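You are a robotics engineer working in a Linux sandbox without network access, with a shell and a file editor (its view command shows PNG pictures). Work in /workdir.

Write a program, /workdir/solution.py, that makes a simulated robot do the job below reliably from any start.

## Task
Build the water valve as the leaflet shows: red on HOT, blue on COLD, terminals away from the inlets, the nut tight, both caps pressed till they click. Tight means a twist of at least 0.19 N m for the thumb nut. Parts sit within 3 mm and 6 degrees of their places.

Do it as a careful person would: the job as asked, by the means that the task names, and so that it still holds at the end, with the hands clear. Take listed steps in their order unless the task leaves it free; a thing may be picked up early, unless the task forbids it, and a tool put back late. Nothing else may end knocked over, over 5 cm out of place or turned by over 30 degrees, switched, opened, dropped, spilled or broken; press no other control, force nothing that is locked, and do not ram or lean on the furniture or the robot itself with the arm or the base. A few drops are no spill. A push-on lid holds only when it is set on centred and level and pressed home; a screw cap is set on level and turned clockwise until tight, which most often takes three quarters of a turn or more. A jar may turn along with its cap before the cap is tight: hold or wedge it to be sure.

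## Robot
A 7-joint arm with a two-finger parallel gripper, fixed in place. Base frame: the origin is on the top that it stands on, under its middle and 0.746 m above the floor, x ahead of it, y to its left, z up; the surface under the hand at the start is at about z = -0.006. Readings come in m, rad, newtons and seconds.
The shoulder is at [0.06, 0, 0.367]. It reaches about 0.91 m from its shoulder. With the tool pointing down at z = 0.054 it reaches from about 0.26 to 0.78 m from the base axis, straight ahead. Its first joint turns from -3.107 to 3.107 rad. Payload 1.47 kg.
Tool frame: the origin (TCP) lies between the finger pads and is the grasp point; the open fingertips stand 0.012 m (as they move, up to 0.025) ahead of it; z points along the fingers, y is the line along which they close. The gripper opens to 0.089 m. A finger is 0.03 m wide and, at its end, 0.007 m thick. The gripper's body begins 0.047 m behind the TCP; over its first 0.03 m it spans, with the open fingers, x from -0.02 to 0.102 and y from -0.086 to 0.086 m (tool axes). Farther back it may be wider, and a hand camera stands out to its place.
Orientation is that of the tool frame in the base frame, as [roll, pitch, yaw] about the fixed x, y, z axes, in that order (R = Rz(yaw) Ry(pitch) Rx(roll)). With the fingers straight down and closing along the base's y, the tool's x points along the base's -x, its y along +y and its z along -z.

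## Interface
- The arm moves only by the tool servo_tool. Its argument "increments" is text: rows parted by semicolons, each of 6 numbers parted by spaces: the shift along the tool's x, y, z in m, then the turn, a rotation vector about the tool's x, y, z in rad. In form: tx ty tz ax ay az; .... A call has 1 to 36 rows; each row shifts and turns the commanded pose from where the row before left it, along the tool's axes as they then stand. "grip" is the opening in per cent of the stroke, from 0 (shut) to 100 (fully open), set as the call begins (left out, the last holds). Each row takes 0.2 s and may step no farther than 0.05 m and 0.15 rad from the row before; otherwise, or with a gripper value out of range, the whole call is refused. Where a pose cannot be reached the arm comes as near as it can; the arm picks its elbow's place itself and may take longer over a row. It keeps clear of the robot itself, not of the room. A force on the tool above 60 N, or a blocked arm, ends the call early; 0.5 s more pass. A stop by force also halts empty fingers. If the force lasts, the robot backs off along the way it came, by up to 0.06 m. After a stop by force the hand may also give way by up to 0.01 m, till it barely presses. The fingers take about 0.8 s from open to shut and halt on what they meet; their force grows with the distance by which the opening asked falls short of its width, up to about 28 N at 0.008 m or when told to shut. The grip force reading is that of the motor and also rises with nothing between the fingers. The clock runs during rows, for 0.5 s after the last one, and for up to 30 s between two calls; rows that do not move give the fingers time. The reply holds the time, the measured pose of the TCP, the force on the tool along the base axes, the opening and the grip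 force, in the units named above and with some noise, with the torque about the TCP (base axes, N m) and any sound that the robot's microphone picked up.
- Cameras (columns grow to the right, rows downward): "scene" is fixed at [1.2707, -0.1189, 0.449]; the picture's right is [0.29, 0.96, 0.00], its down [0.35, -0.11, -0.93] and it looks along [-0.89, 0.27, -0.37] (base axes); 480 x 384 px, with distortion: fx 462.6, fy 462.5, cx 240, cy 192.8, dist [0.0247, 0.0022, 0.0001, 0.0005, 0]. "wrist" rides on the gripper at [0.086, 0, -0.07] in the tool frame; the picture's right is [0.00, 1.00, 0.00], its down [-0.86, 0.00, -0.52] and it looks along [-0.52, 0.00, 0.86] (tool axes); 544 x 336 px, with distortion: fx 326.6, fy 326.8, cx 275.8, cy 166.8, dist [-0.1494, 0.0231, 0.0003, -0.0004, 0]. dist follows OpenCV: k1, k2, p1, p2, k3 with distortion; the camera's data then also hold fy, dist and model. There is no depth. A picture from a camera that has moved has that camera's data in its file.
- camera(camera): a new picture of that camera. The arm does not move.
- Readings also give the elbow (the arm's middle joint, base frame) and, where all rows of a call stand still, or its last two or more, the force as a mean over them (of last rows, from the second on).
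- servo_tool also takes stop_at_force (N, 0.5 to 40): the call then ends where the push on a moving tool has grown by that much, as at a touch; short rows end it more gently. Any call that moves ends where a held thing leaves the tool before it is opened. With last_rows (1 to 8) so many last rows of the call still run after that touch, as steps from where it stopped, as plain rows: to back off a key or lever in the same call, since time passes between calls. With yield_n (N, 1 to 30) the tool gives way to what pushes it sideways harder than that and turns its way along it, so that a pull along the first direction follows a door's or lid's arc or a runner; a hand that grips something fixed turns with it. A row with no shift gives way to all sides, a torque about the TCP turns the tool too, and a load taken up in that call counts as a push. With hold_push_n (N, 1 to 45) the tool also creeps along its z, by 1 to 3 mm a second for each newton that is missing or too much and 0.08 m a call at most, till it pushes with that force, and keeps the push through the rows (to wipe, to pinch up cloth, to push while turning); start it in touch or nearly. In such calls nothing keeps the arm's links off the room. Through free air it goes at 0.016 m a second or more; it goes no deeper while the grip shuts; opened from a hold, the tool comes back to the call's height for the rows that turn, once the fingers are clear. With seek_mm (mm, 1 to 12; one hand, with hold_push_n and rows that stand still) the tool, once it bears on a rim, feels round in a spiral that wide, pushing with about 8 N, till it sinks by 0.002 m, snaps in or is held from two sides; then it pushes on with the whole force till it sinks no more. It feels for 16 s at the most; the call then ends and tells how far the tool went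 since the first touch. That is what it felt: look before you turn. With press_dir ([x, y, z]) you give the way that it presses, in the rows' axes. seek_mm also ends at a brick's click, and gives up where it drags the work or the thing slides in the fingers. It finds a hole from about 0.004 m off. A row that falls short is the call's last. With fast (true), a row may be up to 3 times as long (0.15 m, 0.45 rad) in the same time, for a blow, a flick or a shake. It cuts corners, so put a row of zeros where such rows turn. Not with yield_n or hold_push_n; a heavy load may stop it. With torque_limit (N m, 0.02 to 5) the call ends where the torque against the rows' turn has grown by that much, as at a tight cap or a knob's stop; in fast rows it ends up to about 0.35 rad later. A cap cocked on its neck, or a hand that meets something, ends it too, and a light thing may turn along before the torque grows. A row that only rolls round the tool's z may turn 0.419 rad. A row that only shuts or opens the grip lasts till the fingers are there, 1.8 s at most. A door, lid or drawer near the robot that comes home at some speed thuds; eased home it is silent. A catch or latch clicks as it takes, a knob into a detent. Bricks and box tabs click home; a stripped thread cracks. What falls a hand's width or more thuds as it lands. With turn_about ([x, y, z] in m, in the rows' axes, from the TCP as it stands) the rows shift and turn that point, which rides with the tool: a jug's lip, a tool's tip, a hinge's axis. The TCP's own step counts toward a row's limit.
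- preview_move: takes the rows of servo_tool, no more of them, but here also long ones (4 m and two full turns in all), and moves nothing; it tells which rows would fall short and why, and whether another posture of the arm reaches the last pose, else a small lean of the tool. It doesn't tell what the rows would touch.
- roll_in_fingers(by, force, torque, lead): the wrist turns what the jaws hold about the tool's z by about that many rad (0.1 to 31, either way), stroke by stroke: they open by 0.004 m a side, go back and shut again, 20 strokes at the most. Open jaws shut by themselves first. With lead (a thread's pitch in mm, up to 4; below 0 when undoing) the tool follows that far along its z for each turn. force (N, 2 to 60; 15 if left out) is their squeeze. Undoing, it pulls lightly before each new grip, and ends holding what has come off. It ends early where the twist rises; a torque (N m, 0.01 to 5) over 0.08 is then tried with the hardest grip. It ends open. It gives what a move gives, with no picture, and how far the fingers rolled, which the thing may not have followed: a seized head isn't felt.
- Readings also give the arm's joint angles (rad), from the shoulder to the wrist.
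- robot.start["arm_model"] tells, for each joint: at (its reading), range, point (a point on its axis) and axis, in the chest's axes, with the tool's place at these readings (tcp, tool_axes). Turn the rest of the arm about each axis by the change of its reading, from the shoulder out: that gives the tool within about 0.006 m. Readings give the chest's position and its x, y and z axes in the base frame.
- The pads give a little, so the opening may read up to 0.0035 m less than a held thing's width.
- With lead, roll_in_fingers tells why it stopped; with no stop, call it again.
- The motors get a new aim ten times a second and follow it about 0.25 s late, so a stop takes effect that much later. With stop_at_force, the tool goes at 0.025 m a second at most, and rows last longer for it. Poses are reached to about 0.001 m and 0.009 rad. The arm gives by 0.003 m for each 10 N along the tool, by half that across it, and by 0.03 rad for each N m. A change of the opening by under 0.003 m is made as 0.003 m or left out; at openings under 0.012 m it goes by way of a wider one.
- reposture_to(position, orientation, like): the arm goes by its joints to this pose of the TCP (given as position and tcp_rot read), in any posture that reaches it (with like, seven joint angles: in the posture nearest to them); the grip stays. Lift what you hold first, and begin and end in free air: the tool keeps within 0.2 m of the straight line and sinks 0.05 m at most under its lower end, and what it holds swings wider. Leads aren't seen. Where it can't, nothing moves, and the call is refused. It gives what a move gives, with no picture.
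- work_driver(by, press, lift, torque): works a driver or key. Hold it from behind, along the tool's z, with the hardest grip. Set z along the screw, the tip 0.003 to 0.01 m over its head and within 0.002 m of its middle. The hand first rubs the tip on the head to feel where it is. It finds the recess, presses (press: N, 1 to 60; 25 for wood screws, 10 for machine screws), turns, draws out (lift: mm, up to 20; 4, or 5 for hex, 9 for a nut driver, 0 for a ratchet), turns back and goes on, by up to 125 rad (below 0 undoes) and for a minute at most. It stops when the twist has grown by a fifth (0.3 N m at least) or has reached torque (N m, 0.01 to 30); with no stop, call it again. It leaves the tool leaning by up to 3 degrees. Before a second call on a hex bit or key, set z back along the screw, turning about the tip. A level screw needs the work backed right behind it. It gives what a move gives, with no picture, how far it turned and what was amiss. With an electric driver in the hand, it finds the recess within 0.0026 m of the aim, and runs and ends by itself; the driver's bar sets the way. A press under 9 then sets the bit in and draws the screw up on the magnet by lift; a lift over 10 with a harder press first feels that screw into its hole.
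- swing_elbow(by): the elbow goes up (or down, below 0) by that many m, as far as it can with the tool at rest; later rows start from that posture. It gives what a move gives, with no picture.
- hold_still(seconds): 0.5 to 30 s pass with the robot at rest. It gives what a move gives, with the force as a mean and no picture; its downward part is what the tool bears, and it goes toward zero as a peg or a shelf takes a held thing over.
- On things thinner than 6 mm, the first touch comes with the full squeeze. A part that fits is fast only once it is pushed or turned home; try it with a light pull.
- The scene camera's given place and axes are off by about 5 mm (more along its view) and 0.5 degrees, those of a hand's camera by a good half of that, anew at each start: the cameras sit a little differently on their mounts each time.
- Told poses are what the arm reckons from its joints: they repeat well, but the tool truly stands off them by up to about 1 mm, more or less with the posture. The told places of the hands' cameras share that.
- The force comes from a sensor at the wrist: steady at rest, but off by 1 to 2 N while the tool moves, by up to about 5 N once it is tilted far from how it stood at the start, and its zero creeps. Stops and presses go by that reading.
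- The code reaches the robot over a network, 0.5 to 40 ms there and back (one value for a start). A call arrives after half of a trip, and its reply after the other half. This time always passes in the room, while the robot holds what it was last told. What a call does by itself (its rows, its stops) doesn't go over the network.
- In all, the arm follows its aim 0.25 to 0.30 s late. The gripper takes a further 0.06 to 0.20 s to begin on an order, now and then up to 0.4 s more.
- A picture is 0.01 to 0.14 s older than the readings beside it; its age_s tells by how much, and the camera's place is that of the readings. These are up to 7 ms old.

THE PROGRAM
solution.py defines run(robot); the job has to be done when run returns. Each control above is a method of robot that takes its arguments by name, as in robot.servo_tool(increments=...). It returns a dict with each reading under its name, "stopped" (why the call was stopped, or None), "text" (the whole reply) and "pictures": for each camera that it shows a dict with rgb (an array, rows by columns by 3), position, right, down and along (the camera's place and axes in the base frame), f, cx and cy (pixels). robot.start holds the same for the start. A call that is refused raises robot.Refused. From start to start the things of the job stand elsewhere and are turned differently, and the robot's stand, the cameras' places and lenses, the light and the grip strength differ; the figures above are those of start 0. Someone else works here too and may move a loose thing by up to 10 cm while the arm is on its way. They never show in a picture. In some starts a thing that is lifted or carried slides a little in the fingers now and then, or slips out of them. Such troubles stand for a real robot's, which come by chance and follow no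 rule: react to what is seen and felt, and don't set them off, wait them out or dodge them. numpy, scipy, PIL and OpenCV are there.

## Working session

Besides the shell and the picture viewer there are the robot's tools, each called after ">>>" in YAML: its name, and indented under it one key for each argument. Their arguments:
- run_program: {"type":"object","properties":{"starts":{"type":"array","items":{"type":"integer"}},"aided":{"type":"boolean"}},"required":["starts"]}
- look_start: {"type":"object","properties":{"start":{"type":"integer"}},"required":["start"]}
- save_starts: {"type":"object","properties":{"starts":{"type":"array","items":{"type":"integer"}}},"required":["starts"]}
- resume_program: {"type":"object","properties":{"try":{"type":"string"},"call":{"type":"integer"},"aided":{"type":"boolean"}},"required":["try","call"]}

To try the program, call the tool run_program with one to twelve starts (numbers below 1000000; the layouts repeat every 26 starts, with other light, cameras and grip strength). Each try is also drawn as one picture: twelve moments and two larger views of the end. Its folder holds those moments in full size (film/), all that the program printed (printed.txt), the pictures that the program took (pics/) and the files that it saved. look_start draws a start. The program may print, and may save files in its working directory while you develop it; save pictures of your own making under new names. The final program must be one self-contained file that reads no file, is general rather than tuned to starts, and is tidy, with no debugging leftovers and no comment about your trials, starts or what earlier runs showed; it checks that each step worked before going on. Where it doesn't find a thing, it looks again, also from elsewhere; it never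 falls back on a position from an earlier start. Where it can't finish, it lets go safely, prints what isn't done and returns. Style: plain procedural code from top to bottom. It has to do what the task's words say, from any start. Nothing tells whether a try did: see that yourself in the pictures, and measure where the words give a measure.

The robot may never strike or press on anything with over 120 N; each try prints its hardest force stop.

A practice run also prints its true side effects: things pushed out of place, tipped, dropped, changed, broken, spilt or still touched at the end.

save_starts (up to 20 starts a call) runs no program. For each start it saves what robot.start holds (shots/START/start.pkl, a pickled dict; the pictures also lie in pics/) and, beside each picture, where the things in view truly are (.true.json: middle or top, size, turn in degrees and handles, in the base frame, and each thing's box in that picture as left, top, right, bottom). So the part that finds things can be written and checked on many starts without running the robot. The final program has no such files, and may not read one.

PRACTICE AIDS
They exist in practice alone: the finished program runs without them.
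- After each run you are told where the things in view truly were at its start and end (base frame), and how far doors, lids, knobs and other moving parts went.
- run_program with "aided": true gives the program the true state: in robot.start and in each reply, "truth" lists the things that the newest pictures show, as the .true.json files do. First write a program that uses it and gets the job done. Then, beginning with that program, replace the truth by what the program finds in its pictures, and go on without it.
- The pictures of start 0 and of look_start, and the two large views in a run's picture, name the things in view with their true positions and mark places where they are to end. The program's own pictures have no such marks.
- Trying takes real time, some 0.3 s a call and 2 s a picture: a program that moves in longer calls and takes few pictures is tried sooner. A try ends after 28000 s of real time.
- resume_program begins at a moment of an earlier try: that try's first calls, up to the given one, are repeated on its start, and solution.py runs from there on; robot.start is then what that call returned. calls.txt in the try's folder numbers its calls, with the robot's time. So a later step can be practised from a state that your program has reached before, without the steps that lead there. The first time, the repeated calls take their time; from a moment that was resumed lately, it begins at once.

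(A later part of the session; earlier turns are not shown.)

View /workdir/runs/032_start87/film.png

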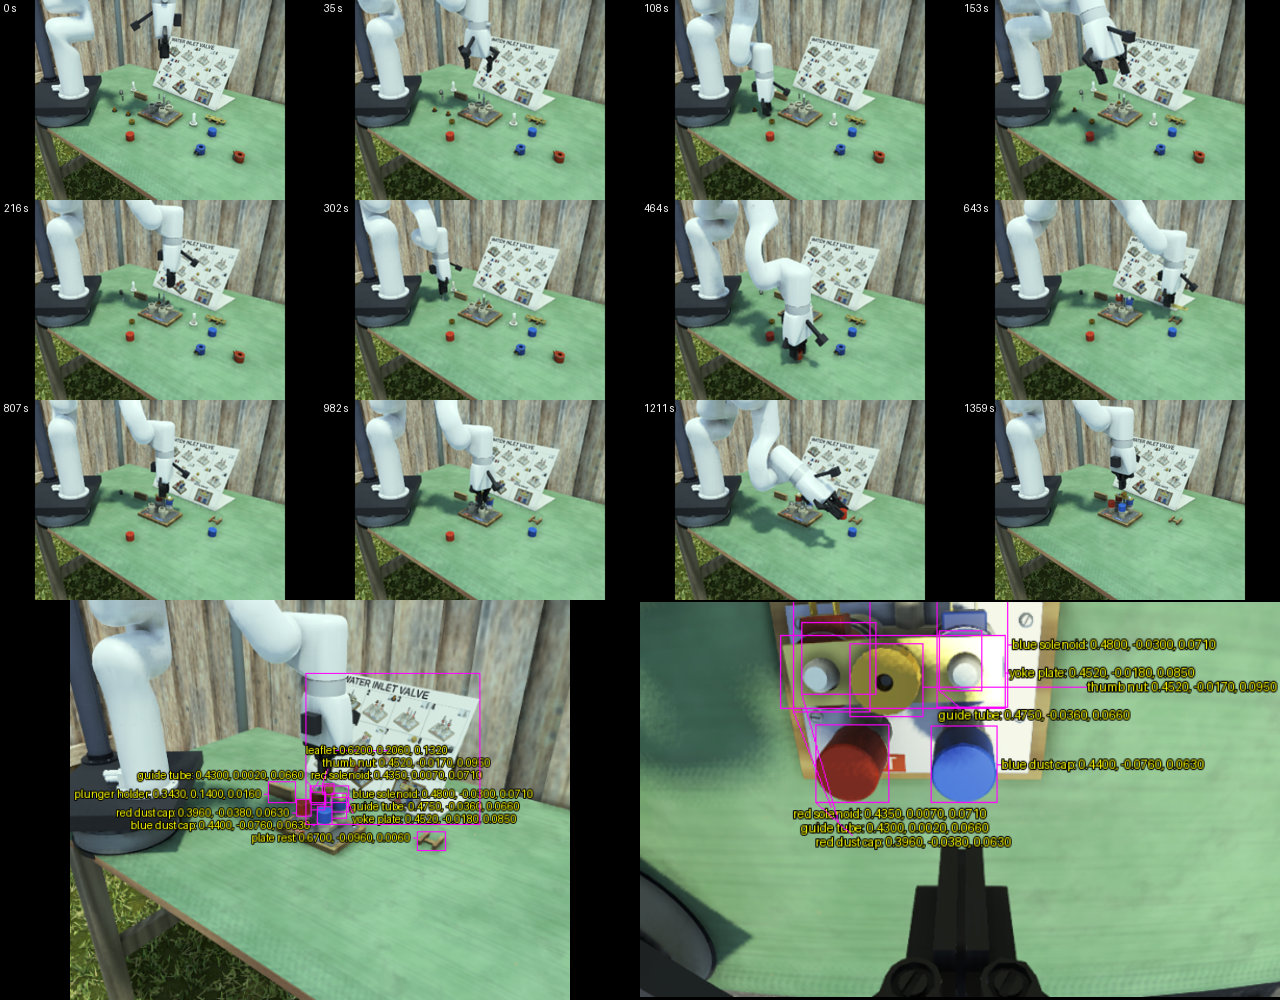

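View /workdir/runs/032_start88/film.png

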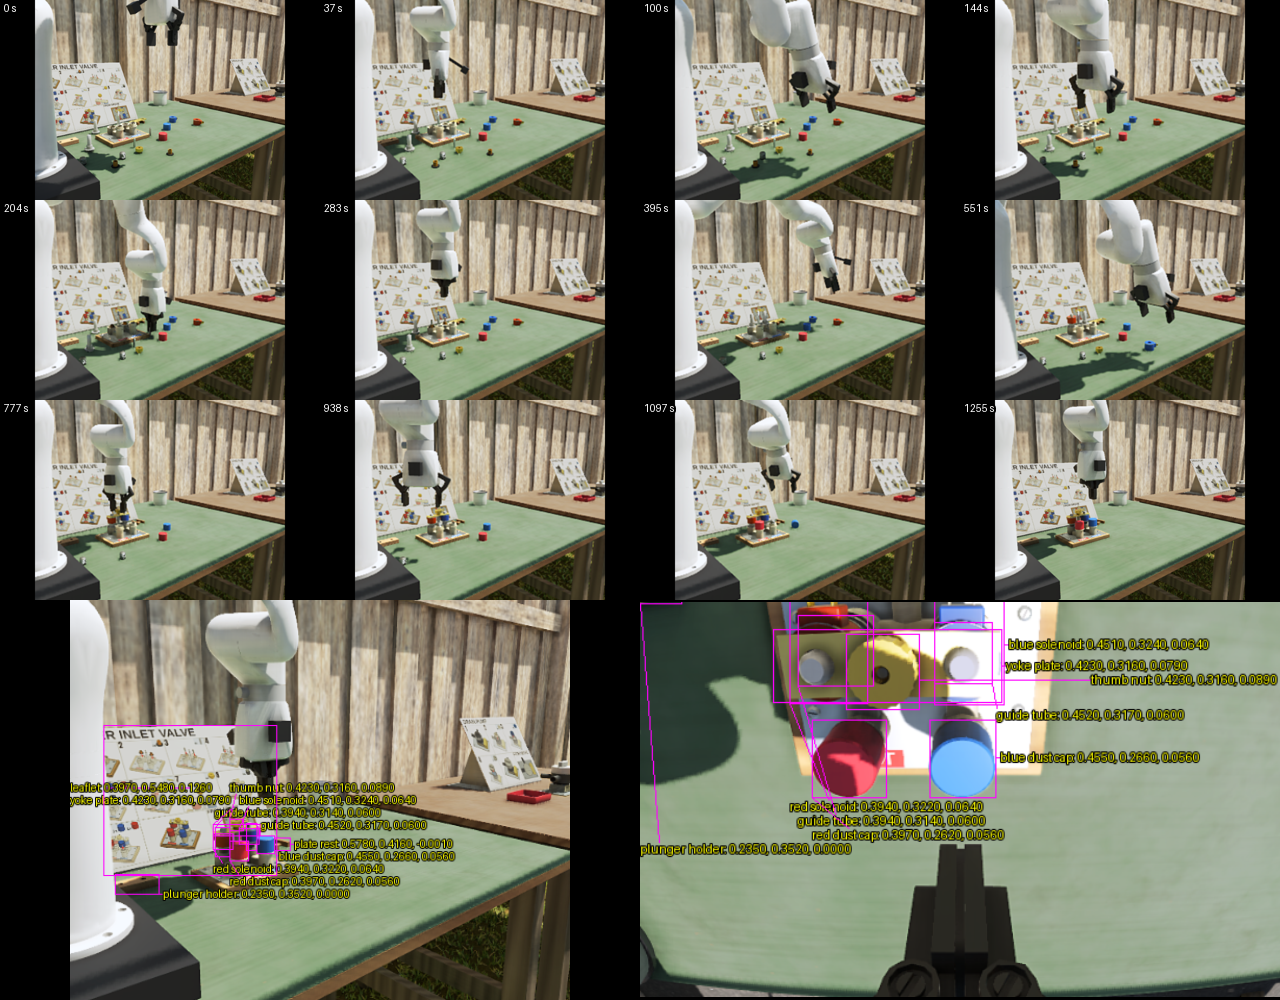

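```bash
cd /workdir; sed -n 520,1000p solution.py
```

```text
    ahead, above = wrist @ out - 76 * np.cos(slant), wrist[2] - 76 * np.sin(slant)
    span, upper, fore = np.hypot(ahead, above), 297.7, 351.2
    elbow = np.arccos(np.clip((upper ** 2 + fore ** 2 - span ** 2) / (2 * upper * fore), -1, 1))
    lift = np.arccos(np.clip((upper ** 2 + span ** 2 - fore ** 2) / (2 * upper * span), -1, 1))
    second, fourth = np.arctan2(ahead, above) - lift - 0.1773, PI + 0.3998 - elbow
    roll = -wrap(yaw_of(pose) - swing - PI)
    joints = [swing, second, 0.0, fourth, 0.0, PI - slant - second - fourth, roll]
    return joints, 158 < span < 640 and abs(roll) <= most_roll and second > -0.75


def hand_boxes(width, opening):
    """Half of the gripper as boxes in the tool frame, with the room that a finger needs to open."""
    tip, inner, outer = fingertip(width), width / 2, opening / 2
    return [(-15, 15, inner, outer + 7, tip - 15, tip), (-15, 15, inner, outer + 14, tip - 38, tip - 15),
            (-20, 20, 0, outer + 38, -47, tip - 38), (-22, 22, 0, 86, -200, -44), (20, 104, 0, 20, -200, -47),
            (-50, 50, 0, 50, -300, -105), (-115, 0, 0, 70, -300, -205)]


@cache
def hand_points():
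    """Points on the outside of the gripper's body, its camera and the wrist, in the tool frame."""
    return np.vstack([grid((-20, 20), (-86, -43, 0, 43, 86), (-77, -47)), grid((60, 102), (-18, 18), (-90, -47)),
                      grid((-15, 15), (-60, 60), (-20,))] + [circle(0, 0, z, 55, 14)[:, :3] for z in range(-290, -100, 30)])


def room(points):
    """How far points are from the leaflet and the robot's stand."""
    gaps = box_gap(STAND, points)
    if W.leaflet is not None:
        near = local(W.leaflet, points)
        sheet = 0.454 * near[..., 2] - 0.891 * near[..., 1]
        gaps = np.minimum(gaps, np.maximum(box_gap((-210, 210, 0, 400, -50, 265), near), sheet))
    return gaps


def note(reply):
    """Keeps the readings of a reply."""
    W.reply, W.width = reply, reply['width'] * 1000
    W.tool = frame(np.multiply(reply['position'], 1000))
    W.tool[:3, :3] = Rotation.from_euler('xyz', reply['tcp_rot']).as_matrix()
    W.aim, W.heard = W.tool, W.heard + str(reply.get('heard') or '')
    if W.held and (W.width < 2.5 or 'left the tool' in (reply['stopped'] or '')):
        lost, W.held = W.held, None
        lose(lost.kind)
        raise Setback('it slipped out of the fingers')
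    if W.held and W.width < W.held.width - 5:
        W.held.width = W.width
        raise Setback('it moved in the fingers')
    return reply


def expect(kind, pose):
    """Notes a place at which to look first for a part of that kind."""
    W.loose.append(SimpleNamespace(kind=kind, pose=pose, score=1.0, lead=0.0))


def lose(kind):
    """Notes that a part went astray under the hand."""
    W.astray.add(kind)
    expect(kind, frame((*W.tool[:2, 3], W.table)))
    expect(kind, W.valve)


def servo(rows, **options):
    text = '; '.join(' '.join(f'{value:.6f}' for value in row) for row in rows)
    return note(W.robot.servo_tool(increments=text, **options))


def slide(goal, step=35.0, pause=0, opening=None, **options):
    """Moves the tool in a straight line; gives why it stopped early, or None."""
    start = W.aim
    way = goal[:3, 3] - start[:3, 3]
    turn = Rotation.from_matrix(between(start, goal)[:3, :3]).as_rotvec()
    count = int(min(max(np.linalg.norm(way) / step, np.linalg.norm(turn) / 0.12) + 1, 36 - pause))
    rows = [np.append(Rotation.from_rotvec(-turn * i / count).apply(way @ start[:3, :3] / 1000), turn) / count
            for i in range(count)]
    if opening is not None:
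        options['grip'] = float(np.clip(opening / 0.89, 0, 100))
    stopped = servo(rows + [np.zeros(6)] * pause, **options)['stopped']
    if not stopped and np.linalg.norm(W.tool[:3, 3] - goal[:3, 3]) < 15:
        W.aim = goal
    elif stopped and "row's line" in stopped:
        W.aim = shifted(start, way * ((W.tool[:3, 3] - start[:3, 3]) @ way) / max(way @ way, 1e-9))
    return stopped


def set_fingers(opening):
    slide(W.aim, pause=2, opening=opening)


def swing(goal):
    """Moves the arm by its joints."""
    try:
        stopped = note(W.robot.reposture_to(
            position=(goal[:3, 3] / 1000).tolist(), like=[float(angle) for angle in posture(goal)[0]],
            orientation=Rotation.from_matrix(goal[:3, :3]).as_euler('xyz').tolist()))['stopped']
    except W.robot.Refused:
        stopped = any(slide(from_polar(*where)) for where in np.linspace(polar(W.aim), polar(goal), 5)[1:])
    if stopped:
        raise Setback('the arm was stopped on its way')
    if np.linalg.norm(W.tool[:3, 3] - goal[:3, 3]) < 15:
        W.aim = goal


def drawn_back(pose, height):
    """The pose drawn back along the fingers until it is at least that high over the table."""
    return pose @ frame((0, 0, max(W.table + height - pose[2, 3], 0) / pose[2, 2]))


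def overhead(pose):
    """A pose above the given one from which the hand and its load pass over the valve."""
    where = polar(drawn_back(pose, 85))
    where[2] = max(where[2], W.table + CRUISE)
    for _ in range(20):
        if not posture(from_polar(*where), PI)[1]:
            where[0] += 5 * np.sign(450 - where[0])
    return from_polar(*where)


def travel(goal):
    """Takes the hand up and then, round the leaflet, to above the goal."""
    start, end = overhead(W.aim), overhead(goal)
    if start[2, 3] > W.aim[2, 3] + 12:
        if abs(tilt_of(W.aim)) > 0.05:
            slide(drawn_back(W.aim, 85))
        slide(start)
    points = np.vstack([hand_points(), grid((-25, 25), (-50, 50), (50,))])
    needed = min(25, room(apply(start, points)).min() - 3, room(apply(end, points)).min() - 3)
    first, last = polar(start), polar(end)
    half = (first + last) / 2
    routes = [[]] + [[half + (back, aside, 0, 0, 0)] for back in (0, -70, -140) for aside in (0, -0.2, 0.2, -0.4, 0.4)]
    routes += [[np.where(np.arange(5) == 2, W.table + height, ends) for ends in (first, last)] for height in (260, 350)]
    for route in routes:
        stops = [first, *route, last]
        path = [from_polar(*where) for a, b in zip(stops, stops[1:]) for where in np.linspace(a, b, 14)]
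        if all(posture(from_polar(*stop))[1] for stop in route) and min(room(apply(pose, points)).min() for pose in path) >= needed:
            break
    for stop in route:
        swing(from_polar(*stop))
    swing(end)


def picture():
    return prepare(W.robot.camera(camera='wrist')['pictures']['wrist'], W.tool, W.width)


def picture_from(pose):
    travel(pose)
    slide(pose, pause=1, opening=89)
    return picture()


def can_reach(pose):
    return posture(pose)[1] and room(apply(pose, hand_points())).min() > 20


def view_down(place, height, aside=0.0):
    """A tool pose, at least that high over the table, from which the camera looks down at a place."""
    distance = np.hypot(place[0] - SHOULDER[0], place[1])
    eye = np.clip(distance + 30, 330 + 0.3 * height, 790 - 0.45 * height)
    slant = np.arctan2(eye - distance, height + 100)
    pose = from_polar(eye, inward(place), 0, 0, slant - 0.5) @ frame((0, aside, 0) - EYE)
    pose[2, 3] = W.table + height
    if height < 330 and not can_reach(pose):
        return view_down(place, height + 15, 0.8 * aside)
    return pose

# ---------------------------------------------------------------- finding things

def best_of(results):
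    return max(results, key=lambda result: result[0], default=(0, None))


def find_valve():
    """Looks over the table from high up until the valve shows."""
    found = []
    for direction in (0, 0.45, -0.45, 0.9, -0.9):
        pic = picture_from(from_polar(380, PI + direction, 390, 0, -0.5))
        for place in blobs(pic, THING, 65, W.table + 15, 3)[0]:
            poses = [frame(place - 15 * UP, yaw) @ frame((0, 27, 0)) for yaw in np.arange(60) * PI / 30]
            _, pose = best_of(match(pic, 'valve', pose, 24) for pose in poses)
            pose = refine([pic], 'valve', match(pic, 'valve', pose, 24)[1], (0, 1, 5))
            found.append((match(pic, 'valve', pose, 1)[0], pose))
        score, W.valve = best_of(found)
        if score > 0.45:
            break
    if score < 0.35:
        raise Trouble('the valve was not found')
    return pic


def survey(height, wide=False):
    """Pictures of the table all round the valve; a wide survey also covers where parts may roll to."""
    near = [(-330, -190), (-330, 60), (-110, 60), (-110, -190), (110, -190), (110, 60), (330, 60), (330, -190)]
    spots = [apply(W.valve, (x, y, 0)) for x, y in near]
    if wide:
        spots += [spot for spot in apply(W.valve, grid((330, 110, -110, -330), (-370,), (0,))) if spot[0] > 160]
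    return [picture_from(view_down(spot, height)) for spot in spots]


def find_leaflet(pics):
    """Finds the front edge of the leaflet as the border of the table that no picture shows."""
    cells = grid(np.arange(-700, 700, 5), np.arange(-200, 700, 5), (0,))
    bare, seen = np.zeros(len(cells)), np.zeros(len(cells), bool)
    for pic in pics:
        pixels = project(pic, apply(W.valve, cells))
        visible = shown(pic, pixels)
        bare, seen = np.maximum(bare, layer_at(pic, TABLE, pixels) * visible), seen | visible
    windows = sliding_window_view(np.float32((2 * bare - 1) * seen).reshape(280, 180), (121, 70))
    rim = grid(np.arange(-225, 226, 10), np.arange(-15, 140, 10), (0,))
    offset = box_gap((-210, 210, 0, 400, -99, 99), rim)
    rim, sign = rim[abs(offset) < 20], np.sign(offset[abs(offset) < 20])
    places = grid(np.arange(-300, 301, 5), np.arange(50, 400, 5), (0,))
    found = []
    for yaw in np.arange(-0.7, 0.71, 0.025):
        index = np.rint((places[0] + apply(frame(yaw=yaw), rim) - cells[0]) / 5).astype(int)
        merit = np.tensordot(np.float32(sign), windows[index[:, 0], index[:, 1]], 1) / len(sign)
        found.append((merit.max(), W.valve @ frame(places[merit.argmax()], yaw)))
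    W.leaflet = best_of(found)[1]


def valve_heading():
    """The heading along the valve's row of cups that suits the wrist better."""
    return min((yaw_of(W.valve), yaw_of(W.valve) + PI), key=lambda heading: abs(wrap(heading - inward(W.valve[:3, 3]))))


def fit_valve(pics):
    """Fits the valve's pose and the camera's mounting to pictures taken from several sides."""
    for _ in range(2):
        poses = [refine([pic], 'valve', match(pic, 'valve', W.valve, 30)[1], (0, 1, 2, 5), (7, 5, 3)) for pic in pics]
        effect = np.vstack([np.hstack([np.eye(3), -pic.told[:3, :2]]) for pic in pics])
        offsets = np.ravel([pose[:3, 3] - W.valve[:3, 3] for pose in poses])
        change = least_squares(lambda values: effect @ values - offsets, np.zeros(5), loss='soft_l1').x
        turn = np.median([yaw_of(between(W.valve, pose)) for pose in poses])
        W.valve = shifted(W.valve, change[:3], turn * UP)
        W.mount[:2] += change[3:]
    W.valve = refine(pics, 'valve', W.valve, (0, 1, 2, 5, 6, 7, 9, 10, 11), (4, 3, 2))
    if np.median([match(pic, 'valve', W.valve, 0)[0] for pic in pics]) < 0.4:
        raise Trouble('the valve could not be measured')


def measure_valve():
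    """Finds the valve's pose and the camera's mounting together, from close pictures and one touch."""
    W.bare_valve = []
    target = apply(W.valve, (0, -25, 35))
    for turn, height in ((-2.7, 180), (-2, 240), (-1.3, 175), (-0.6, 240), (0, 150), (0.6, 240), (1.3, 175), (2, 240), (2.7, 180)):
        pose = hand((*target[:2], W.table + height), inward(target) + turn) @ frame((0.4 * height - 75, 0, 0))
        if can_reach(pose):
            W.bare_valve.append((pose, picture_from(pose)))
    pics = [pic for _, pic in W.bare_valve]
    fit_valve(pics)
    W.table = W.valve[2, 3]

    rim = hand(apply(W.valve, (SIDES[0], -63.7, 60 + fingertip(0))), valve_heading())
    travel(rim)
    slide(shifted(rim, 20 * UP), opening=0, pause=4)
    if not slide(shifted(rim, -15 * UP), step=1, stop_at_force=3):
        raise Trouble('the valve was not felt where it was seen')
    rise = W.tool[2, 3] - rim[2, 3]
    W.mount[:3] += rise * pics[0].told[2, :3]
    W.valve = refine(pics, 'valve', shifted(W.valve, rise * UP), (0, 1, 5, 6, 7, 8, 9, 10, 11), (2, 1.5))
    W.table = W.valve[2, 3]
    return pics


def is_round(kind):
    return 'boxes' not in SHAPES[kind]


def upright(pose):
    return pose[2, 2] > 0.99999


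def resting_poses(kind, fallen):
    """The ways in which a part can rest on the table, with its middle over the origin."""
    poses = []
    for lean in PARTS[kind].leans if fallen else (0,):
        yaws = [0] if is_round(kind) and lean in (0, PI) else np.arange(24) * PI / (24 if kind == 'yoke plate' else 12)
        spins = (0,) if is_round(kind) or not lean else np.linspace(-0.35, PI + 0.35, 7)
        for pose in (frame(yaw=yaw, lean=lean, spin=spin) for yaw in yaws for spin in spins):
            poses.append(shifted(pose, (*-middle(kind, pose)[:2], W.table - skin(kind, pose)[:, 2].min())))
    if kind == 'yoke plate':
        poses = [frame((0, 0, W.table + (0 if fallen else 12)), yaw) for yaw in np.arange(24) * PI / 24]
    return poses


def terminal_score(pic, kind, pose):
    """How well a picture shows a solenoid with its terminals where the pose has them."""
    block = project(pic, apply(pose, grid((-7, 0, 7), (17.5, 20), (12, 19))))
    return match(pic, kind, pose, 3)[0] + 0.25 * layer_at(pic, PARTS[kind].patch[0], block).mean()


def settle(pics, kind, pose, free=(0, 1)):
    """A part's pose fitted to pictures, with its turn on the table where that shows."""
    if kind.endswith('solenoid'):
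        pose = refine(pics, kind, pose, free)
        ends = [pose] if abs(pose[2, 2]) > 0.9 else [pose, flipped(kind, pose)]
        spun = [end @ frame(yaw=yaw) for end in ends for yaw in np.arange(90) * PI / 45]
        spun = [other for other in spun if other[2, 1] > min(pose[2, 1], -0.35) - 0.05]
        pose = max(spun, key=lambda pose: sum(terminal_score(pic, kind, pose) for pic in pics[:3]))
    return refine(pics, kind, pose, free if is_round(kind) and abs(pose[2, 2]) > 0.99 else (*free, 5))


def on_worktop(place):
    x, y, _ = local(W.valve, place)
    return (abs(x) < 600 and -450 < y < 320 and not (abs(x) < 80 and -86 < y < 32)
            and room(np.array([*place[:2], W.table])) > -25)


def in_view(pic, kind, pose):
    return shown(pic, project(pic, hull(kind, pose))).all()


def on_fixtures(kind, pose):
    """The share of a part that would lie where something else has been since the start."""
    points = apply(pose, np.outer(np.linspace(0.1, 0.9, 5), UP * height_of(kind)))
    return np.mean((W.fixtures.query(points)[0] < 6) | (room(points) < 3))


def agreement(pics, kind, pose, reach):
    """A part's mean score, leaving out the pictures that show it worst."""
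    ranked = sorted(match(pic, kind, pose, reach)[0] for pic in pics)
    return np.mean(ranked[len(ranked) // 3:]) - (0.13 * on_fixtures(kind, pose) if W.wary else 0)


def search(pics, kind, fallen=False, near=None):
    """Where the pictures show such a part on the table, or near a place: scores and poses, the best first."""
    paint, radius, height = PARTS[kind].patch
    poses, found = resting_poses(kind, fallen), []
    for pic in pics:
        places, size = blobs(pic, paint, radius, W.table + (min(height, radius) if fallen else height), 8)
        for place in filter(on_worktop, places) if near is None else [near]:
            if near is None and sum(score for score, pose in found if np.linalg.norm((middle(kind, pose) - place)[:2]) < 15) > 0.6:
                continue
            score, pose = best_of(match(pic, kind, shifted(pose, (*place[:2], 0)), int(min(max(size, 20 * fallen) + 4, 30))) for pose in poses)
            views = [view for view in pics if in_view(view, kind, pose)]
            views = sorted(views, key=lambda view: np.linalg.norm(view.told[:3, 3] - pose[:3, 3]))[:5 if near is None else 8]
            if score > 0.3 and views and agreement(views, kind, pose, 5) > 0.3:
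                pose = settle(views, kind, pose)
                found.append((agreement(views, kind, pose, 2), pose))
    found.sort(key=lambda result: -result[0])
    return [(score, pose) for i, (score, pose) in enumerate(found) if all(apart(pose, other) > 12 for _, other in found[:i])]


def overlap(part, other):
    return gap(part.kind, local(part.pose, skin(other.kind, other.pose))).min() < -1 or apart(part.pose, other.pose) < 8


def has_room(kind, pose):
    """Whether a part in that pose stays out of the table, the valve and the fitted parts."""
    points = skin(kind, pose)
    gaps = [gap(other, local(place, points)).min() for other, place in [('valve', W.valve)] + W.fitted]
    return min(points[:, 2].min() - W.table, *gaps) > -3.5


def take_stock(pics, sought=None):
    """Brings the list of loose parts up to date. A part's lead is how much better it fits the
    pictures than anything else in its place. The sought kind is also looked for on other faces."""
    kinds = sorted({kind for kind, _, _ in STEPS[len(W.fitted):]})
    found = [SimpleNamespace(kind=kind, pose=pose, score=score - 0.04 * fallen)
             for kind in kinds for fallen in range(1 + (kind == sought)) for score, pose in search(pics, kind, fallen)
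             if score > 0.3 and has_room(kind, pose)]
    for part in found:
        rivals = [other for other in found if other is not part and apart(part.pose, other.pose) < 70]
        score, part.rival = best_of((other.score, other.kind) for other in rivals if overlap(part, other) or overlap(other, part))
        part.lead = part.score - score
    W.loose = found + [part for part in W.loose
                       if part.pose is W.valve or sum(in_view(pic, part.kind, part.pose) for pic in pics) < 2]
    return found


def promise(part):
    """How likely it is that a part is what and where it seems, and can be taken."""
    misses = sum(apart(part.pose, tool) < 25 for tool in W.misses)
    return part.score + 2 * min(part.lead, 0) - 0.06 * misses


def pictures_round(kind, pose):
    """Slanting pictures of a part from the sides that the hand can reach."""
    place = middle(kind, pose)
    height = 160 if gap('valve', local(W.valve, place)) > 90 else 200
    for count, tilts in ((6, [0]), (12, [0, 0.3, -0.2]), (18, [0, 0.3, -0.2, 0.45])):
        tools = []
        for heading in np.arctan2(pose[1, 2], pose[0, 2]) + np.arange(count) * 2 * PI / count:
            eye = apply(frame((*place[:2], W.table), heading), (-0.89 * height, 0, height))
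            tools += [tool for tool in (hand(eye, heading, tilt) @ frame(-EYE) for tilt in tilts) if can_reach(tool)][:1]
        if len(tools) >= 4:
            break
    return [picture_from(tool) for tool in sorted(tools, key=lambda tool: polar(tool)[3])]


def any_attitude(pics, kind, place):
    """The score and the pose of a part that lies near a place at any angle, as when it leans on something."""
    views = [pic for pic in pics if shown(pic, project(pic, place), 15)]
    offsets, reach = grid(*[np.arange(-14, 15)] * 3), 26
    shifts = [(pic, np.rint(project(pic, place + offsets) - project(pic, place)).clip(-reach, reach).astype(int).T + reach)
              for pic in views[::1 + len(views) // 6]]

    def placed(pose):
        pose = shifted(pose, place - apply(pose, min(PARTS[kind].patch[2], height_of(kind) / 2) * UP))
        total = np.mean([scores(pic, kind, pose, reach)[row, col] for pic, (col, row) in shifts], axis=0)
        return total.max(), shifted(pose, offsets[total.argmax()])

    def polished(pose):
        for reaches in ((4, 3), (2, 1.5)):
            clear = sorted(views, key=lambda pic: match(pic, kind, pose, 2)[0])[len(views) // 3:]
            pose = refine(clear, kind, pose, range(6), reaches)
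        return agreement(views, kind, pose, 1) * has_room(kind, pose), pose

    if len(views) < 2:
        return 0, None
    random = np.random.default_rng(0)
    turns = Rotation.from_quat(random.normal(size=(120 if is_round(kind) else 400, 4))).as_rotvec()
    found = [placed(shifted(frame(), 0, turn)) for turn in turns]
    for count, spread in ((8, 0.2), (4, 0.1)):
        found = sorted(found, key=lambda result: -result[0])[:count]
        found = [best_of([best] + [placed(shifted(best[1], 0, turn)) for turn in random.normal(0, spread, (10, 3))]) for best in found]
    return best_of(polished(pose) for _, pose in found)


def mouth(pic, pose, height, widest):
    """The radius inside which the end face of a part, at that height, is no longer plain."""
    radii = widest - np.arange(35) / 10
    pixels = np.float32([project(pic, apply(pose, circle(0, 0, height, radius, 72)[:, :3])) for radius in radii])
    shades = np.log(cv2.remap(pic.tones, pixels, None, cv2.INTER_CUBIC).max(2).clip(0) + 240.0).reshape(35, 12, 6).mean(2)
    differs = abs(shades - shades[0]) > 0.08
    differs[-1] = True
    return np.median(radii[differs.argmax(0)].reshape(2, 6).mean(0))


def foot_down(pics, kind, pose):
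    """The pose, or the pose end over end where the pictures show the foot, with its wider mouth, at the top."""
    mark, height = SHAPES[kind].get('mark'), height_of(kind)
    if not mark and kind not in REVERSIBLE:
        return pose
    evidence = pose[2, 2] * (0.05 if kind in W.astray else 0.7)
    if kind.endswith('solenoid'):
        evidence += 10 * (agreement(pics, kind, pose, 1) - agreement(pics, kind, flipped(kind, pose), 1))
    for pic in pics if mark else ():
        eye = local(pose, camera(pic)[:3, 3])
        facing = (eye[2] - height / 2) / np.linalg.norm(eye)
        if abs(facing) > 0.45 and in_view(pic, kind, pose):
            radius = mouth(pic, refine([pic], kind, pose, (0, 1), (2, 1.5)), height * (facing > 0), mark + 1.6)
            evidence += facing ** 3 * np.clip(mark - radius, -0.4, 0.4)
    return flipped(kind, pose) if evidence < 0 else pose


def look_on_table(hunch):
    """Looks for a part near a place; gives its score, its pose and the pictures. A part that isn't
    plainly standing is also looked at from all round."""
    kind = hunch.kind
    pics = [picture_from(view_down(middle(kind, hunch.pose), 135, aside)) for aside in (-45, 45)]
    seen = [part for part in take_stock(pics, kind) if part.kind == kind and apart(part.pose, hunch.pose) < 45]
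    W.loose = [other for other in W.loose if not any(other is same for same in seen)]
    part = max(seen, key=promise, default=None)
    if part is None or (part.lead < -0.05 and part.score - part.lead > 0.68):
        return 0, None, pics
    pose = foot_down(pics, kind, settle(pics, kind, part.pose, (0, 1, 2)))
    if kind not in W.astray and upright(pose) and part.score > 0.55 and part.lead > 0.05 and abs(pose - part.pose)[2, 3] < 4.5:
        return part.score, pose, pics

    pics += pictures_round(kind, part.pose)
    place = middle(kind, part.pose)
    score, pose = best_of(found for fallen in (False, True) for found in search(pics, kind, fallen, place))
    if score:
        pose = settle(pics, kind, pose, (0, 1, 2))
    if score < 0.7 and len(pics) > 3:
        leaning_score, leaning = any_attitude(pics, kind, place)
        score, pose = best_of([(score, pose), (leaning_score - 0.05, leaning)])
    if not score or (part.rival not in (None, kind) and best_of(search(pics, part.rival, False, place))[0] > score + 0.03):
        return 0, None, pics
    return score, foot_down(pics, kind, pose), pics


def look_on_valve(kind):
    """The same for a part that fell on the valve: it is sought where the pictures of the valve have changed."""
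    pics = [changes(picture_from(tool), earlier) for tool, earlier in W.bare_valve]
    score, pose = best_of(any_attitude(pics, kind, place) for place in new_patches(pics, kind))
    return score, score and foot_down(pics, kind, pose), pics
```

```bash
cd /workdir; sed -n 1000,1481p solution.py
```

```text
def new_patches(pics, kind):
    """Places on the valve where most of the pictures show the part's colour."""
    paint, radius, _ = PARTS[kind].patch
    cells = apply(W.valve, grid(np.arange(-99, 100, 3), np.arange(-105, 52, 3), np.arange(9, 112, 3)))
    votes = np.sort([layer_at(pic, paint, project(pic, cells)) for pic in pics], axis=0)[len(pics) // 4:].mean(0)
    votes = uniform_filter(votes.reshape(67, 53, 35) ** 3, 3 if radius < 10 else 5).ravel()
    places = []
    while votes.max() > 0.12 and len(places) < 3:
        places.append(cells[votes.argmax()])
        votes[np.linalg.norm(cells - places[-1], axis=1) < 25] = 0
    return places


def locate(kind):
    """Finds a loose part of that kind and measures it from close by; gives it and the pictures.
    Each further round surveys the table anew from another height and follows up weaker hunches."""
    empty = []
    for height, least, enough in ((None, 0.45, 0.5), (230, 0.4, 0.5), (300, 0.3, 0.44), (180, 0.2, 0.42)):
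        last_round = height == 180
        W.wary = (kind in W.astray or height is not None) and not last_round
        if height:
            take_stock(survey(height, wide=height == 300 or last_round), kind)
        if height == 300:
            expect(kind, W.valve)
        if last_round:
            empty = []
        for _ in range(8):
            hunches = [part for part in W.loose if part.kind == kind and promise(part) > least
                       and (part.score > 0.62 or all(apart(part.pose, pose) > 30 for pose in empty))]
            if not hunches:
                break
            hunch = max(hunches, key=promise)
            W.loose = [part for part in W.loose if part is not hunch]
            if hunch.pose is not W.valve and not on_worktop(hunch.pose[:3, 3]):
                continue
            score, pose, pics = look_on_valve(kind) if hunch.pose is W.valve else look_on_table(hunch)
            if score > enough:
                part = SimpleNamespace(kind=kind, pose=pose, score=max(score, 0.7), lead=1.0)
                W.loose = [other for other in W.loose if other.pose is not W.valve and not overlap(part, other)] + [part]
                return part, pics
            if score < 0.44:
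                empty.append(hunch.pose)
    raise Trouble('it was not found')

# ---------------------------------------------------------------- taking parts

def known_things(skip=None):
    """Kinds and poses of the valve and of the parts that are surely there."""
    return [('valve', W.valve)] + W.fitted + [(part.kind, part.pose) for part in W.loose
                                              if part is not skip and part.lead > 0 and part.score > 0.45]


def surroundings(skip=None):
    return np.vstack([skin(kind, pose) for kind, pose in known_things(skip)])


def clutter(pics, place, reach):
    """Points near a place where the pictures show something that isn't known."""
    points = grid(*[np.arange(-reach, reach, 4)] * 2, (4, 12, 20, 30)) + (*place[:2], W.table)
    free, taken = room(points) < 15, np.zeros(len(points), bool)
    for pic in pics:
        pixels = project(pic, points)
        bare = layer_at(pic, TABLE, pixels) > 0.3
        free |= bare & shown(pic, pixels)
        taken |= ~bare & shown(without(pic, known_things()), pixels)
    return points[taken & ~free]


def hand_gaps(tool, width, opening, points):
    """How far each point is from the gripper."""
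    near = local(tool, points)
    near[:, 1] = abs(near[:, 1])
    return np.min([box_gap(box, near) for box in hand_boxes(width, opening)], axis=0)


def crowding(tool, width, opening, points):
    """The cost of a tool pose: it grows as things come near, and is infinite where it can't be taken."""
    corners = np.vstack([grid(box[:2], (-box[3], box[3]), box[5:]) for box in hand_boxes(width, opening)[:5]])
    corners = apply(tool, np.vstack([corners, hand_points()]))
    height = corners[:, 2] - W.table
    if not posture(tool)[1] or height[:4].min() < 0 or height[4:].min() < 3:
        return np.inf
    least = min(hand_gaps(tool, width, opening, points).min(initial=99), room(corners).min() / 2)
    return 0.4 * max(6 - least, 0) + 4 * max(1 - least, 0) + (0.2 + 2 * abs(tilt_of(tool))) * abs(polar(tool)[3])


def cheapest(choices):
    return min(choices, key=lambda choice: choice[0])


def placement(kind, seat, grip):
    """The cost and the tool pose of the best way to seat a part that is held with that grip."""
    if kind == 'yoke plate':
        return cheapest((abs(polar(tool)[3]) / 5, tool) for tool in (seat @ frame(yaw=yaw) @ grip for yaw in (0, PI)))
    yaws = np.array([0.35, -0.35, PI / 2, -PI / 2, PI - 0.35, PI + 0.35]) - yaw_of(grip) if is_round(kind) else [0]
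    width, points = PARTS[kind].width, np.vstack([skin(*thing) for thing in [('valve', W.valve)] + W.fitted])
    points = points[points[:, 2] > seat[2, 3] + PARTS[kind].tip + 4]
    return cheapest((crowding(tool, width, width + 5, points), tool) for tool in (seat @ frame(yaw=yaw) @ grip for yaw in yaws))


def upright_grasps(part):
    """Ways to take a standing part: a first cost, the pose of the fingertips, and the tilt at which
    the part must be set down to be taken anew, or None where it can be fitted as it is held."""
    spec, foot = PARTS[part.kind], part.pose[:3, 3]
    if part.kind == 'yoke plate':
        on_rest = foot[2] > W.table + 6
        for turn, tilt, offset in grid((0, PI), TILTS, (-38.5, 38.5) if on_rest else (0, -38.5, 38.5, -50, 50)):
            place = apply(part.pose, (offset, 0, 0))
            place[2] = max(foot[2] + spec.tip, W.table + 0.1 + 15 * abs(np.sin(tilt)))
            yield 3 * abs(tilt) + 0.08 * abs(offset), hand(place, yaw_of(part.pose) + turn, tilt), None
        return
    for turn, tilt, offset in grid(np.arange(36) * PI / 18, TILTS, (0, -5, 5, -9, 9)):
        dip = 15 * abs(np.sin(tilt)) + offset * np.sin(tilt)
        tips = hand(foot + max(spec.tip, spec.shoulder + 2 + dip) * UP, yaw_of(part.pose) + turn, tilt) @ frame((offset, 0, 0))
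        if tilt == 0 and not (offset and part.kind == 'thumb nut'):
            yield 0.1 * abs(offset), tips, None
        yield 7 + 3 * abs(tilt) + 0.1 * abs(offset), tips, tilt


def fallen_grasps(part):
    """The same for a part that lies on another face. A change of tilt stands it up, or lays it down
    when it is upside down; where there is no room for that, it is first moved to a free place."""
    axis, floor = part.pose[:3, 2], max(skin(part.kind, part.pose)[:, 2].min(), W.table)
    capsized = axis[2] < -0.9
    heights = height_of(part.kind) * np.array([0.5, 0.3, 0.7, 0.12, 0.88])
    ups = [hand((0, 0, 0), 0, tilt)[2, :3] for tilt in TILTS]
    for turn, tilt, height, offset in grid(np.arange(24), TILTS, heights, (0, -7, 7, -11, 11, -13, 13)):
        in_line = turn % (2 if capsized else 12) == 0
        if not in_line and (height != heights[0] or abs(tilt) > 0.7):
            continue
        tips = hand(apply(part.pose, height * UP), np.arctan2(axis[1], axis[0]) + turn * PI / 12, tilt) @ frame((offset, 0, 0))
        depth = min((tips[2, 3] - 15 * abs(np.sin(tilt)) - floor - 0.8) / np.cos(tilt), 10)
        if depth < 1:
            continue
        tips = tips @ frame((0, 0, depth))
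        cost = 0.05 * abs(offset) + 0.05 * abs(height - heights[0])
        yield cost + 14 + 3 * abs(tilt), tips, tilt
        for new_tilt, up in zip(TILTS, ups) if in_line else ():
            lean = np.arccos(np.clip(up @ (axis @ tips[:3, :3]), -1, 1))
            lean = min(lean, PI - lean) if part.kind in REVERSIBLE else lean
            if lean < (1.9 if capsized else PARTS[part.kind].steady):
                yield cost + 6 * abs(lean - PI / 2 * capsized) + abs(tilt) + abs(new_tilt), tips, new_tilt


def bite(tips, own):
    """How wide a part is between the pads, where its middle lies across them, and how deep they hold it."""
    near = local(tips, own)
    inside = np.minimum(15 - abs(near[:, 0]), -near[:, 2])
    covered = inside >= min(-1.5, inside.max())
    across, inside = near[covered, 1], inside[covered]
    low, high = across.min(), across.max()
    return high - low, (low + high) / 2, min(inside[across < low + 0.4].max(), inside[across > high - 0.4].max())


def choose_grasp(part, seat, pics):
    """The best way to take a part."""
    kind, own = part.kind, skin(part.kind, part.pose)
    points, unknown = surroundings(part), clutter(pics, part.pose[:3, 3], 120)
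    points = points[np.linalg.norm(points - part.pose[:3, 3], axis=1) < 70 + 6 * (points[:, 2] - W.table)]
    best, spot = SimpleNamespace(cost=60, tool=None), free_spot()
    for cost, tips, new_tilt in sorted((upright_grasps if upright(part.pose) else fallen_grasps)(part), key=lambda way: way[0]):
        if cost >= best.cost:
            break
        width, centre, depth = bite(tips, own)
        tool = tips @ frame((0, centre, -fingertip(width)))
        grip = between(part.pose, tool)
        cost += 0.3 * max(7 - depth, 0) + 9 * (depth < 1.8) + 20 * (upright(part.pose) and abs(width - PARTS[kind].width) > 1)
        cost += 3 * sum(apart(tool, miss) < 25 and np.linalg.norm((tool - miss)[:3, :3]) < 0.5 for miss in W.misses)
        if cost >= best.cost or not posture(tool)[1] or not can_reach(overhead(tool)):
            continue
        if new_tilt is not None:
            cost += crowding(shifted(lowered(kind, grip, hand(spot, inward(spot), new_tilt)), -0.5 * UP), width, width, points[:0])
        if cost < best.cost:
            extra, opening = cheapest((crowding(tool, width, width + play, points) + price, width + play)
                                      for play, price in ((13, 0), (7, 0.8)))
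            cost += extra + min(0.15 * (hand_gaps(tool, width, opening, unknown) < 3).sum(), 15)
        if cost < best.cost and new_tilt is None:
            cost += placement(kind, seat, grip)[0]
        if cost < best.cost:
            best = SimpleNamespace(cost=cost, tool=tool, width=width, opening=opening, new_tilt=new_tilt)
    if best.tool is None:
        W.misses.append(part.pose)
        raise Setback('the fingers can not get at it')
    return best


def still_there(part):
    """Takes a picture and checks that the part stands where it was measured."""
    pic = picture()
    score = likeness(without(pic, known_things(part), 1), part.kind, part.pose)
    if score < 0.2:
        raise Setback('it is no longer where it was seen')
    return pic


def take(part, grasp, pics):
    """Grips a part, measures where it sits in the fingers, and lifts it."""
    kind, tool = part.kind, grasp.tool
    top = hull(kind, part.pose)[:, 2].max() - W.table
    ready = drawn_back(tool, top + 42 + 15 * abs(np.sin(tilt_of(tool))))
    W.misses.append(tool)
    travel(ready)
    slide(drawn_back(ready, 100), opening=grasp.opening, pause=2)
    stopped = slide(ready, step=5, stop_at_force=5)
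    pics = pics + [still_there(part)]
    stopped = stopped or slide(tool @ frame((0, 0, -4)), step=4, stop_at_force=4) or slide(tool, step=1, stop_at_force=2.5)
    if W.tool[2, 3] > tool[2, 3] + 3:
        raise Setback('the fingers did not get down to it')
    if stopped:
        slide(shifted(W.aim, 0.6 * UP))
    pose = settle(pics + [still_there(part)], kind, part.pose, (0, 1, 2))
    set_fingers(0)
    width = W.width
    if not (grasp.width - 4 if upright(part.pose) else 4) < width < grasp.width + (2 if upright(part.pose) else 6):
        set_fingers(max(grasp.opening, width + 8))
        raise Setback(f'the fingers shut to {width:.0f} mm')
    centre = bite(W.tool @ frame((0, 0, fingertip(width))), skin(kind, pose))[1]
    gripped = shifted(pose, -centre * W.tool[:3, 1])
    if kind == 'yoke plate' and upright(pose):
        gripped = settle([picture()], kind, gripped)
    W.misses.pop()
    W.loose = [other for other in W.loose if other is not part]
    W.held = SimpleNamespace(kind=kind, width=width, grip=between(gripped, W.tool))
    lift = max(height for height in (8, 20, 40, 60) if height == 8 or posture(shifted(W.aim, height * UP))[1])
    slide(shifted(W.aim, 4 * UP), step=2, pause=1)
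    if slide(shifted(W.aim, (lift - 4) * UP), step=5, stop_at_force=8):
        let_go()
        lose(kind)
        raise Setback('it is caught')


def lowered(kind, grip, tool):
    """The tool pose at which the held part just touches the table."""
    return shifted(tool, (W.table - skin(kind, tool @ np.linalg.inv(grip))[:, 2].min()) * UP)


def free_spot():
    """A bare place on the table, in easy reach and as far from everything as can be."""
    cells = grid(np.arange(100, 900, 5), np.arange(-500, 600, 5), (W.table,))
    bare = np.zeros(len(cells), bool)
    for pic in W.overview:
        pixels = project(pic, cells)
        bare = np.where(shown(pic, pixels), layer_at(pic, TABLE, pixels) > 0.3, bare)
    bare = cv2.morphologyEx(np.uint8(bare).reshape(160, 220), cv2.MORPH_CLOSE, np.ones((2, 2)))
    space = 5 * cv2.distanceTransform(bare, cv2.DIST_L2, 3).ravel()
    for part in W.loose:
        space = np.minimum(space, np.linalg.norm((cells - part.pose[:3, 3])[:, :2], axis=1) - 15)
    near = local(W.valve, cells)
    space = np.min([space, room(cells) - 40, gap('valve', near) - 40, 60 - near[:, 1]], axis=0)
    return cells[np.argmax(np.minimum(space, 120) - 0.3 * abs(np.linalg.norm((cells - SHOULDER)[:, :2], axis=1) - STAGE))]


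def let_go(play=7):
    width, W.held = W.width, None
    set_fingers(width + play)


def set_down(tilt):
    """Sets the held part on a free place, turned so that it is easy to take again."""
    held = W.held
    spot = free_spot()
    points, ways = surroundings(), []
    for turn in np.arange(-6, 7) * PI / 12:
        tool = lowered(held.kind, held.grip, hand(spot, inward(spot) + turn, tilt))
        pose = tool @ np.linalg.inv(held.grip)
        askew = 0 if abs(pose[2, 2]) > 0.8 else abs(np.sin(np.arctan2(pose[1, 2], pose[0, 2]) - inward(spot)))
        ways.append((crowding(tool, held.width, held.width + 14, points) + askew, tool))
    tool = cheapest(ways)[1]
    travel(shifted(tool, 70 * UP))
    slide(shifted(tool, 60 * UP))
    slide(shifted(tool, 10 * UP), step=5, stop_at_force=4) or slide(shifted(tool, -4 * UP), step=1, stop_at_force=2.5)
    pose = W.tool @ np.linalg.inv(held.grip)
    slide(shifted(W.aim, 0.3 * UP))
    expect(held.kind, pose)
    let_go(16)
    slide(W.aim @ frame((0, 0, -45)), step=12)


def fetch(kind, seat):
    """Ends with a part of that kind held so that it can be fitted."""
    for _ in range(7):
        part, pics = locate(kind)
        grasp = choose_grasp(part, seat, pics)
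        if not upright(part.pose):
            W.astray.add(kind)
        if grasp.new_tilt is not None:
            W.overview = W.overview[-20:] + [picture_from(view_down(free_spot(), 300))]
        take(part, grasp, pics)
        if grasp.new_tilt is None:
            return
        set_down(grasp.new_tilt)
    raise Trouble('it could not be stood up')


# ---------------------------------------------------------------- fitting parts

def press(force, rows=3, **options):
    """Pushes straight down with that force."""
    servo([np.zeros(6)] * rows, hold_push_n=force, press_dir=(-W.aim[2, :3]).tolist(), **options)


def line_up(seat, looks=2):
    """Carries the held part to just above its place and looks whether it slid in the fingers; gives
    the tool pose at which it is home."""
    held, spec = W.held, PARTS[W.held.kind]
    home = placement(held.kind, seat, held.grip)[1]
    above = shifted(home, (spec.entry - spec.seat + 14) * UP)
    travel(above)
    slide(above, step=20, pause=1)
    pic = picture()
    carried = W.tool @ np.linalg.inv(held.grip)
    if held.kind in IN_PLAIN_SIGHT:
        seen = refine([pic], held.kind, carried, range(6), (12, 8, 5, 3, 2))
        if looks and likeness(pic, held.kind, seen, 1) > likeness(pic, held.kind, carried, 1) + 0.1:
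            held.grip = between(seen, W.tool)
            return line_up(seat, looks - 1)
    valve = refine([without(pic, W.fitted + [(held.kind, carried)])], 'valve', W.valve, (0, 1, 2))
    error = valve[:3, 3] - W.valve[:3, 3] + W.aim[:3, 3] - W.tool[:3, 3]
    return shifted(home, np.clip(error, -2.5, 2.5))


def lower_in(home):
    """Lowers the held part until it bears, feeling for the hole where it bears too soon."""
    kind, spec = W.held.kind, PARTS[W.held.kind]
    depth = spec.entry - spec.seat
    enough = {'yoke plate': 12, 'thumb nut': 9, 'red cap': 9, 'blue cap': 9}.get(kind, 1.5)
    spots = np.vstack([np.zeros((1, 6)), circle(0, 0, 0, 0.6, 6), circle(0, 0, 0, 1.2, 12)])[:, :3]
    for spot in spots if kind == 'yoke plate' else spots[:1]:
        slide(shifted(home, spot + (depth + 7) * UP), step=5, stop_at_force=3)
        slide(shifted(home, spot - 3 * UP), step=2, stop_at_force=3)
        if W.tool[2, 3] - home[2, 3] > enough and kind != 'yoke plate':
            slide(shifted(home, -3 * UP), step=1, stop_at_force=6)
        if W.tool[2, 3] - home[2, 3] < enough:
            return
        if kind == 'yoke plate':
            slide(shifted(W.aim, 3 * UP))
    if kind != 'yoke plate':
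        press(8, seek_mm=2.5)
    if kind == 'yoke plate' or W.tool[2, 3] - home[2, 3] > min(enough + 5, depth - 1.2):
        raise Setback('it did not go in')


def tighten():
    """Turns the thumb nut down until the twist is there with a margin, unwinding the wrist as it goes."""
    W.held, start = None, W.aim
    for _ in range(10):
        reply = note(W.robot.roll_in_fingers(by=9, force=25, torque=0.3, lead=1.0))
        if W.width < PARTS['thumb nut'].width - 4:
            lose('thumb nut')
            raise Setback('it fell off the stud')
        set_fingers(PARTS['thumb nut'].width + 12)
        slide(shifted(start, (W.tool[2, 3] - start[2, 3]) * UP))
        why = reply['stopped'] or ''
        if 'torque' in why or any(float(twist) > 0.24 for twist in re.findall(r'(\d+\.\d+) N m', why)):
            return
    print('thumb nut: its twist could not be confirmed')


def touch_top(kind, seat):
    """Sets the fingertips on a fitted part; gives the tool pose at which they touch it when it is home."""
    opening = 0 if is_round(kind) else 18
    top = hand(apply(seat, (height_of(kind) + fingertip(opening)) * UP), yaw_of(W.aim))
    slide(shifted(W.aim, (top[2, 3] + 24 - W.aim[2, 3]) * UP), step=10)
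    slide(shifted(top, 20 * UP), step=10, opening=opening, pause=3)
    slide(shifted(top, -6 * UP), step=1.5, stop_at_force=2.5)
    return top


def click_home():
    """Presses on a cap, harder and harder, until it clicks; the hand gives way to the sides."""
    for force in (20, 32, 45, 45):
        if 'snap' not in W.heard:
            press(force, rows=10, yield_n=2)
    if 'snap' not in W.heard:
        slide(shifted(W.aim, -3 * UP), step=0.5, pause=3)
    if 'snap' not in W.heard:
        print('A cap took the full push, but no click was heard.')
    press(2, rows=10, yield_n=1)


def square_up(kind, seat):
    """Looks at the terminals of a seated solenoid and turns it until they point the right way. One that
    is far out is taken off again."""
    for _ in range(5):
        pics = [picture_from(view_down(apply(seat, (0, 15, 0)), 145, aside)) for aside in (-30, 30)]
        askew = yaw_of(between(seat, settle(pics, kind, seat)))
        part = SimpleNamespace(kind=kind, pose=seat @ frame(yaw=askew))
        if abs(askew) < 0.035:
            return
        grasp = choose_grasp(part, seat, [])
        if abs(askew) > 0.5:
            take(part, grasp, pics)
            raise Setback('its terminals point the wrong way')
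        travel(grasp.tool)
        slide(grasp.tool @ frame((0, 0, -50)), opening=grasp.opening, pause=3)
        slide(grasp.tool @ frame((0, 0, -4)), step=4, stop_at_force=3)
        if W.tool[2, 3] < grasp.tool[2, 3] + 9:
            set_fingers(0)
            slide(seat @ frame(yaw=-askew) @ between(seat, W.aim), pause=1, stop_at_force=15)
            let_go(5)
        else:
            W.misses.append(grasp.tool)
        slide(W.aim @ frame((0, 0, -50)), step=10)
    print(f'{kind}: its terminals could not be seen to stand square')


def fit(kind, seat):
    """Puts the held part in its place, lets go and feels that it sits there."""
    home = line_up(seat)
    W.heard = ''
    lower_in(home)
    if kind == 'thumb nut':
        tighten()
    else:
        let_go(5)
    top = touch_top(kind, seat)
    if W.tool[2, 3] > top[2, 3] + 2.5:
        press(8, seek_mm=2)
    rise = W.tool[2, 3] - top[2, 3]
    if kind == 'thumb nut' and rise > 2.5:
        raise Trouble('the thumb nut did not go down')
    if not -4 < rise < 2.5:
        lose(kind)
        raise Setback('it does not sit in its place')
    if kind.endswith('cap'):
        click_home()
    slide(shifted(top, 20 * UP), step=5)
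    if kind.endswith('solenoid'):
        square_up(kind, seat)
    W.fitted.append((kind, seat))


def recover():
    """Gets the hand clear and empty after a setback."""
    slide(drawn_back(W.aim @ frame((0, 0, -20)), 100), step=12)
    if W.held:
        set_down(tilt_of(W.aim))


def do_step(kind, seat):
    """Fetches and fits one part, beginning anew after each setback."""
    for attempt in range(10):
        try:
            if attempt:
                recover()
            fetch(kind, seat)
            return fit(kind, seat)
        except (Setback, W.robot.Refused) as why:
            print(f'{kind}: {why}; trying again')
    raise Trouble('it went wrong too often')


def look_round():
    """Finds the valve, the leaflet and the loose parts."""
    first = find_valve()
    W.overview = survey(335) + [first]
    find_leaflet(W.overview)
    pics = W.overview + measure_valve()
    find_leaflet(pics)
    travel(W.aim)
    take_stock(pics)
    W.fixtures = KDTree(clutter(pics, W.valve[:3, 3], 500))


def run(robot):
    vars(W).update(robot=robot, mount=np.zeros(6), table=-6.0, green=0.2, red=-0.2, leaflet=None,
                   heard='', held=None, misses=[], loose=[], fitted=[], astray=set(), wary=False)
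    note(robot.start)
    try:
        slide(shifted(W.aim, max(390 - W.aim[2, 3], 0) * UP), opening=89)
        look_round()
        for kind, x, y in STEPS:
            do_step(kind, W.valve @ frame((x, y, PARTS[kind].seat)))
        print('All parts are fitted.')
    except (Trouble, Setback, robot.Refused) as why:
        print(f'Stopped: {why}. Not fitted:', ', '.join(kind for kind, _, _ in STEPS[len(W.fitted):]))
    for _ in range(3):
        with suppress(Setback, robot.Refused):
            recover()
            slide(overhead(W.aim))
            return
```

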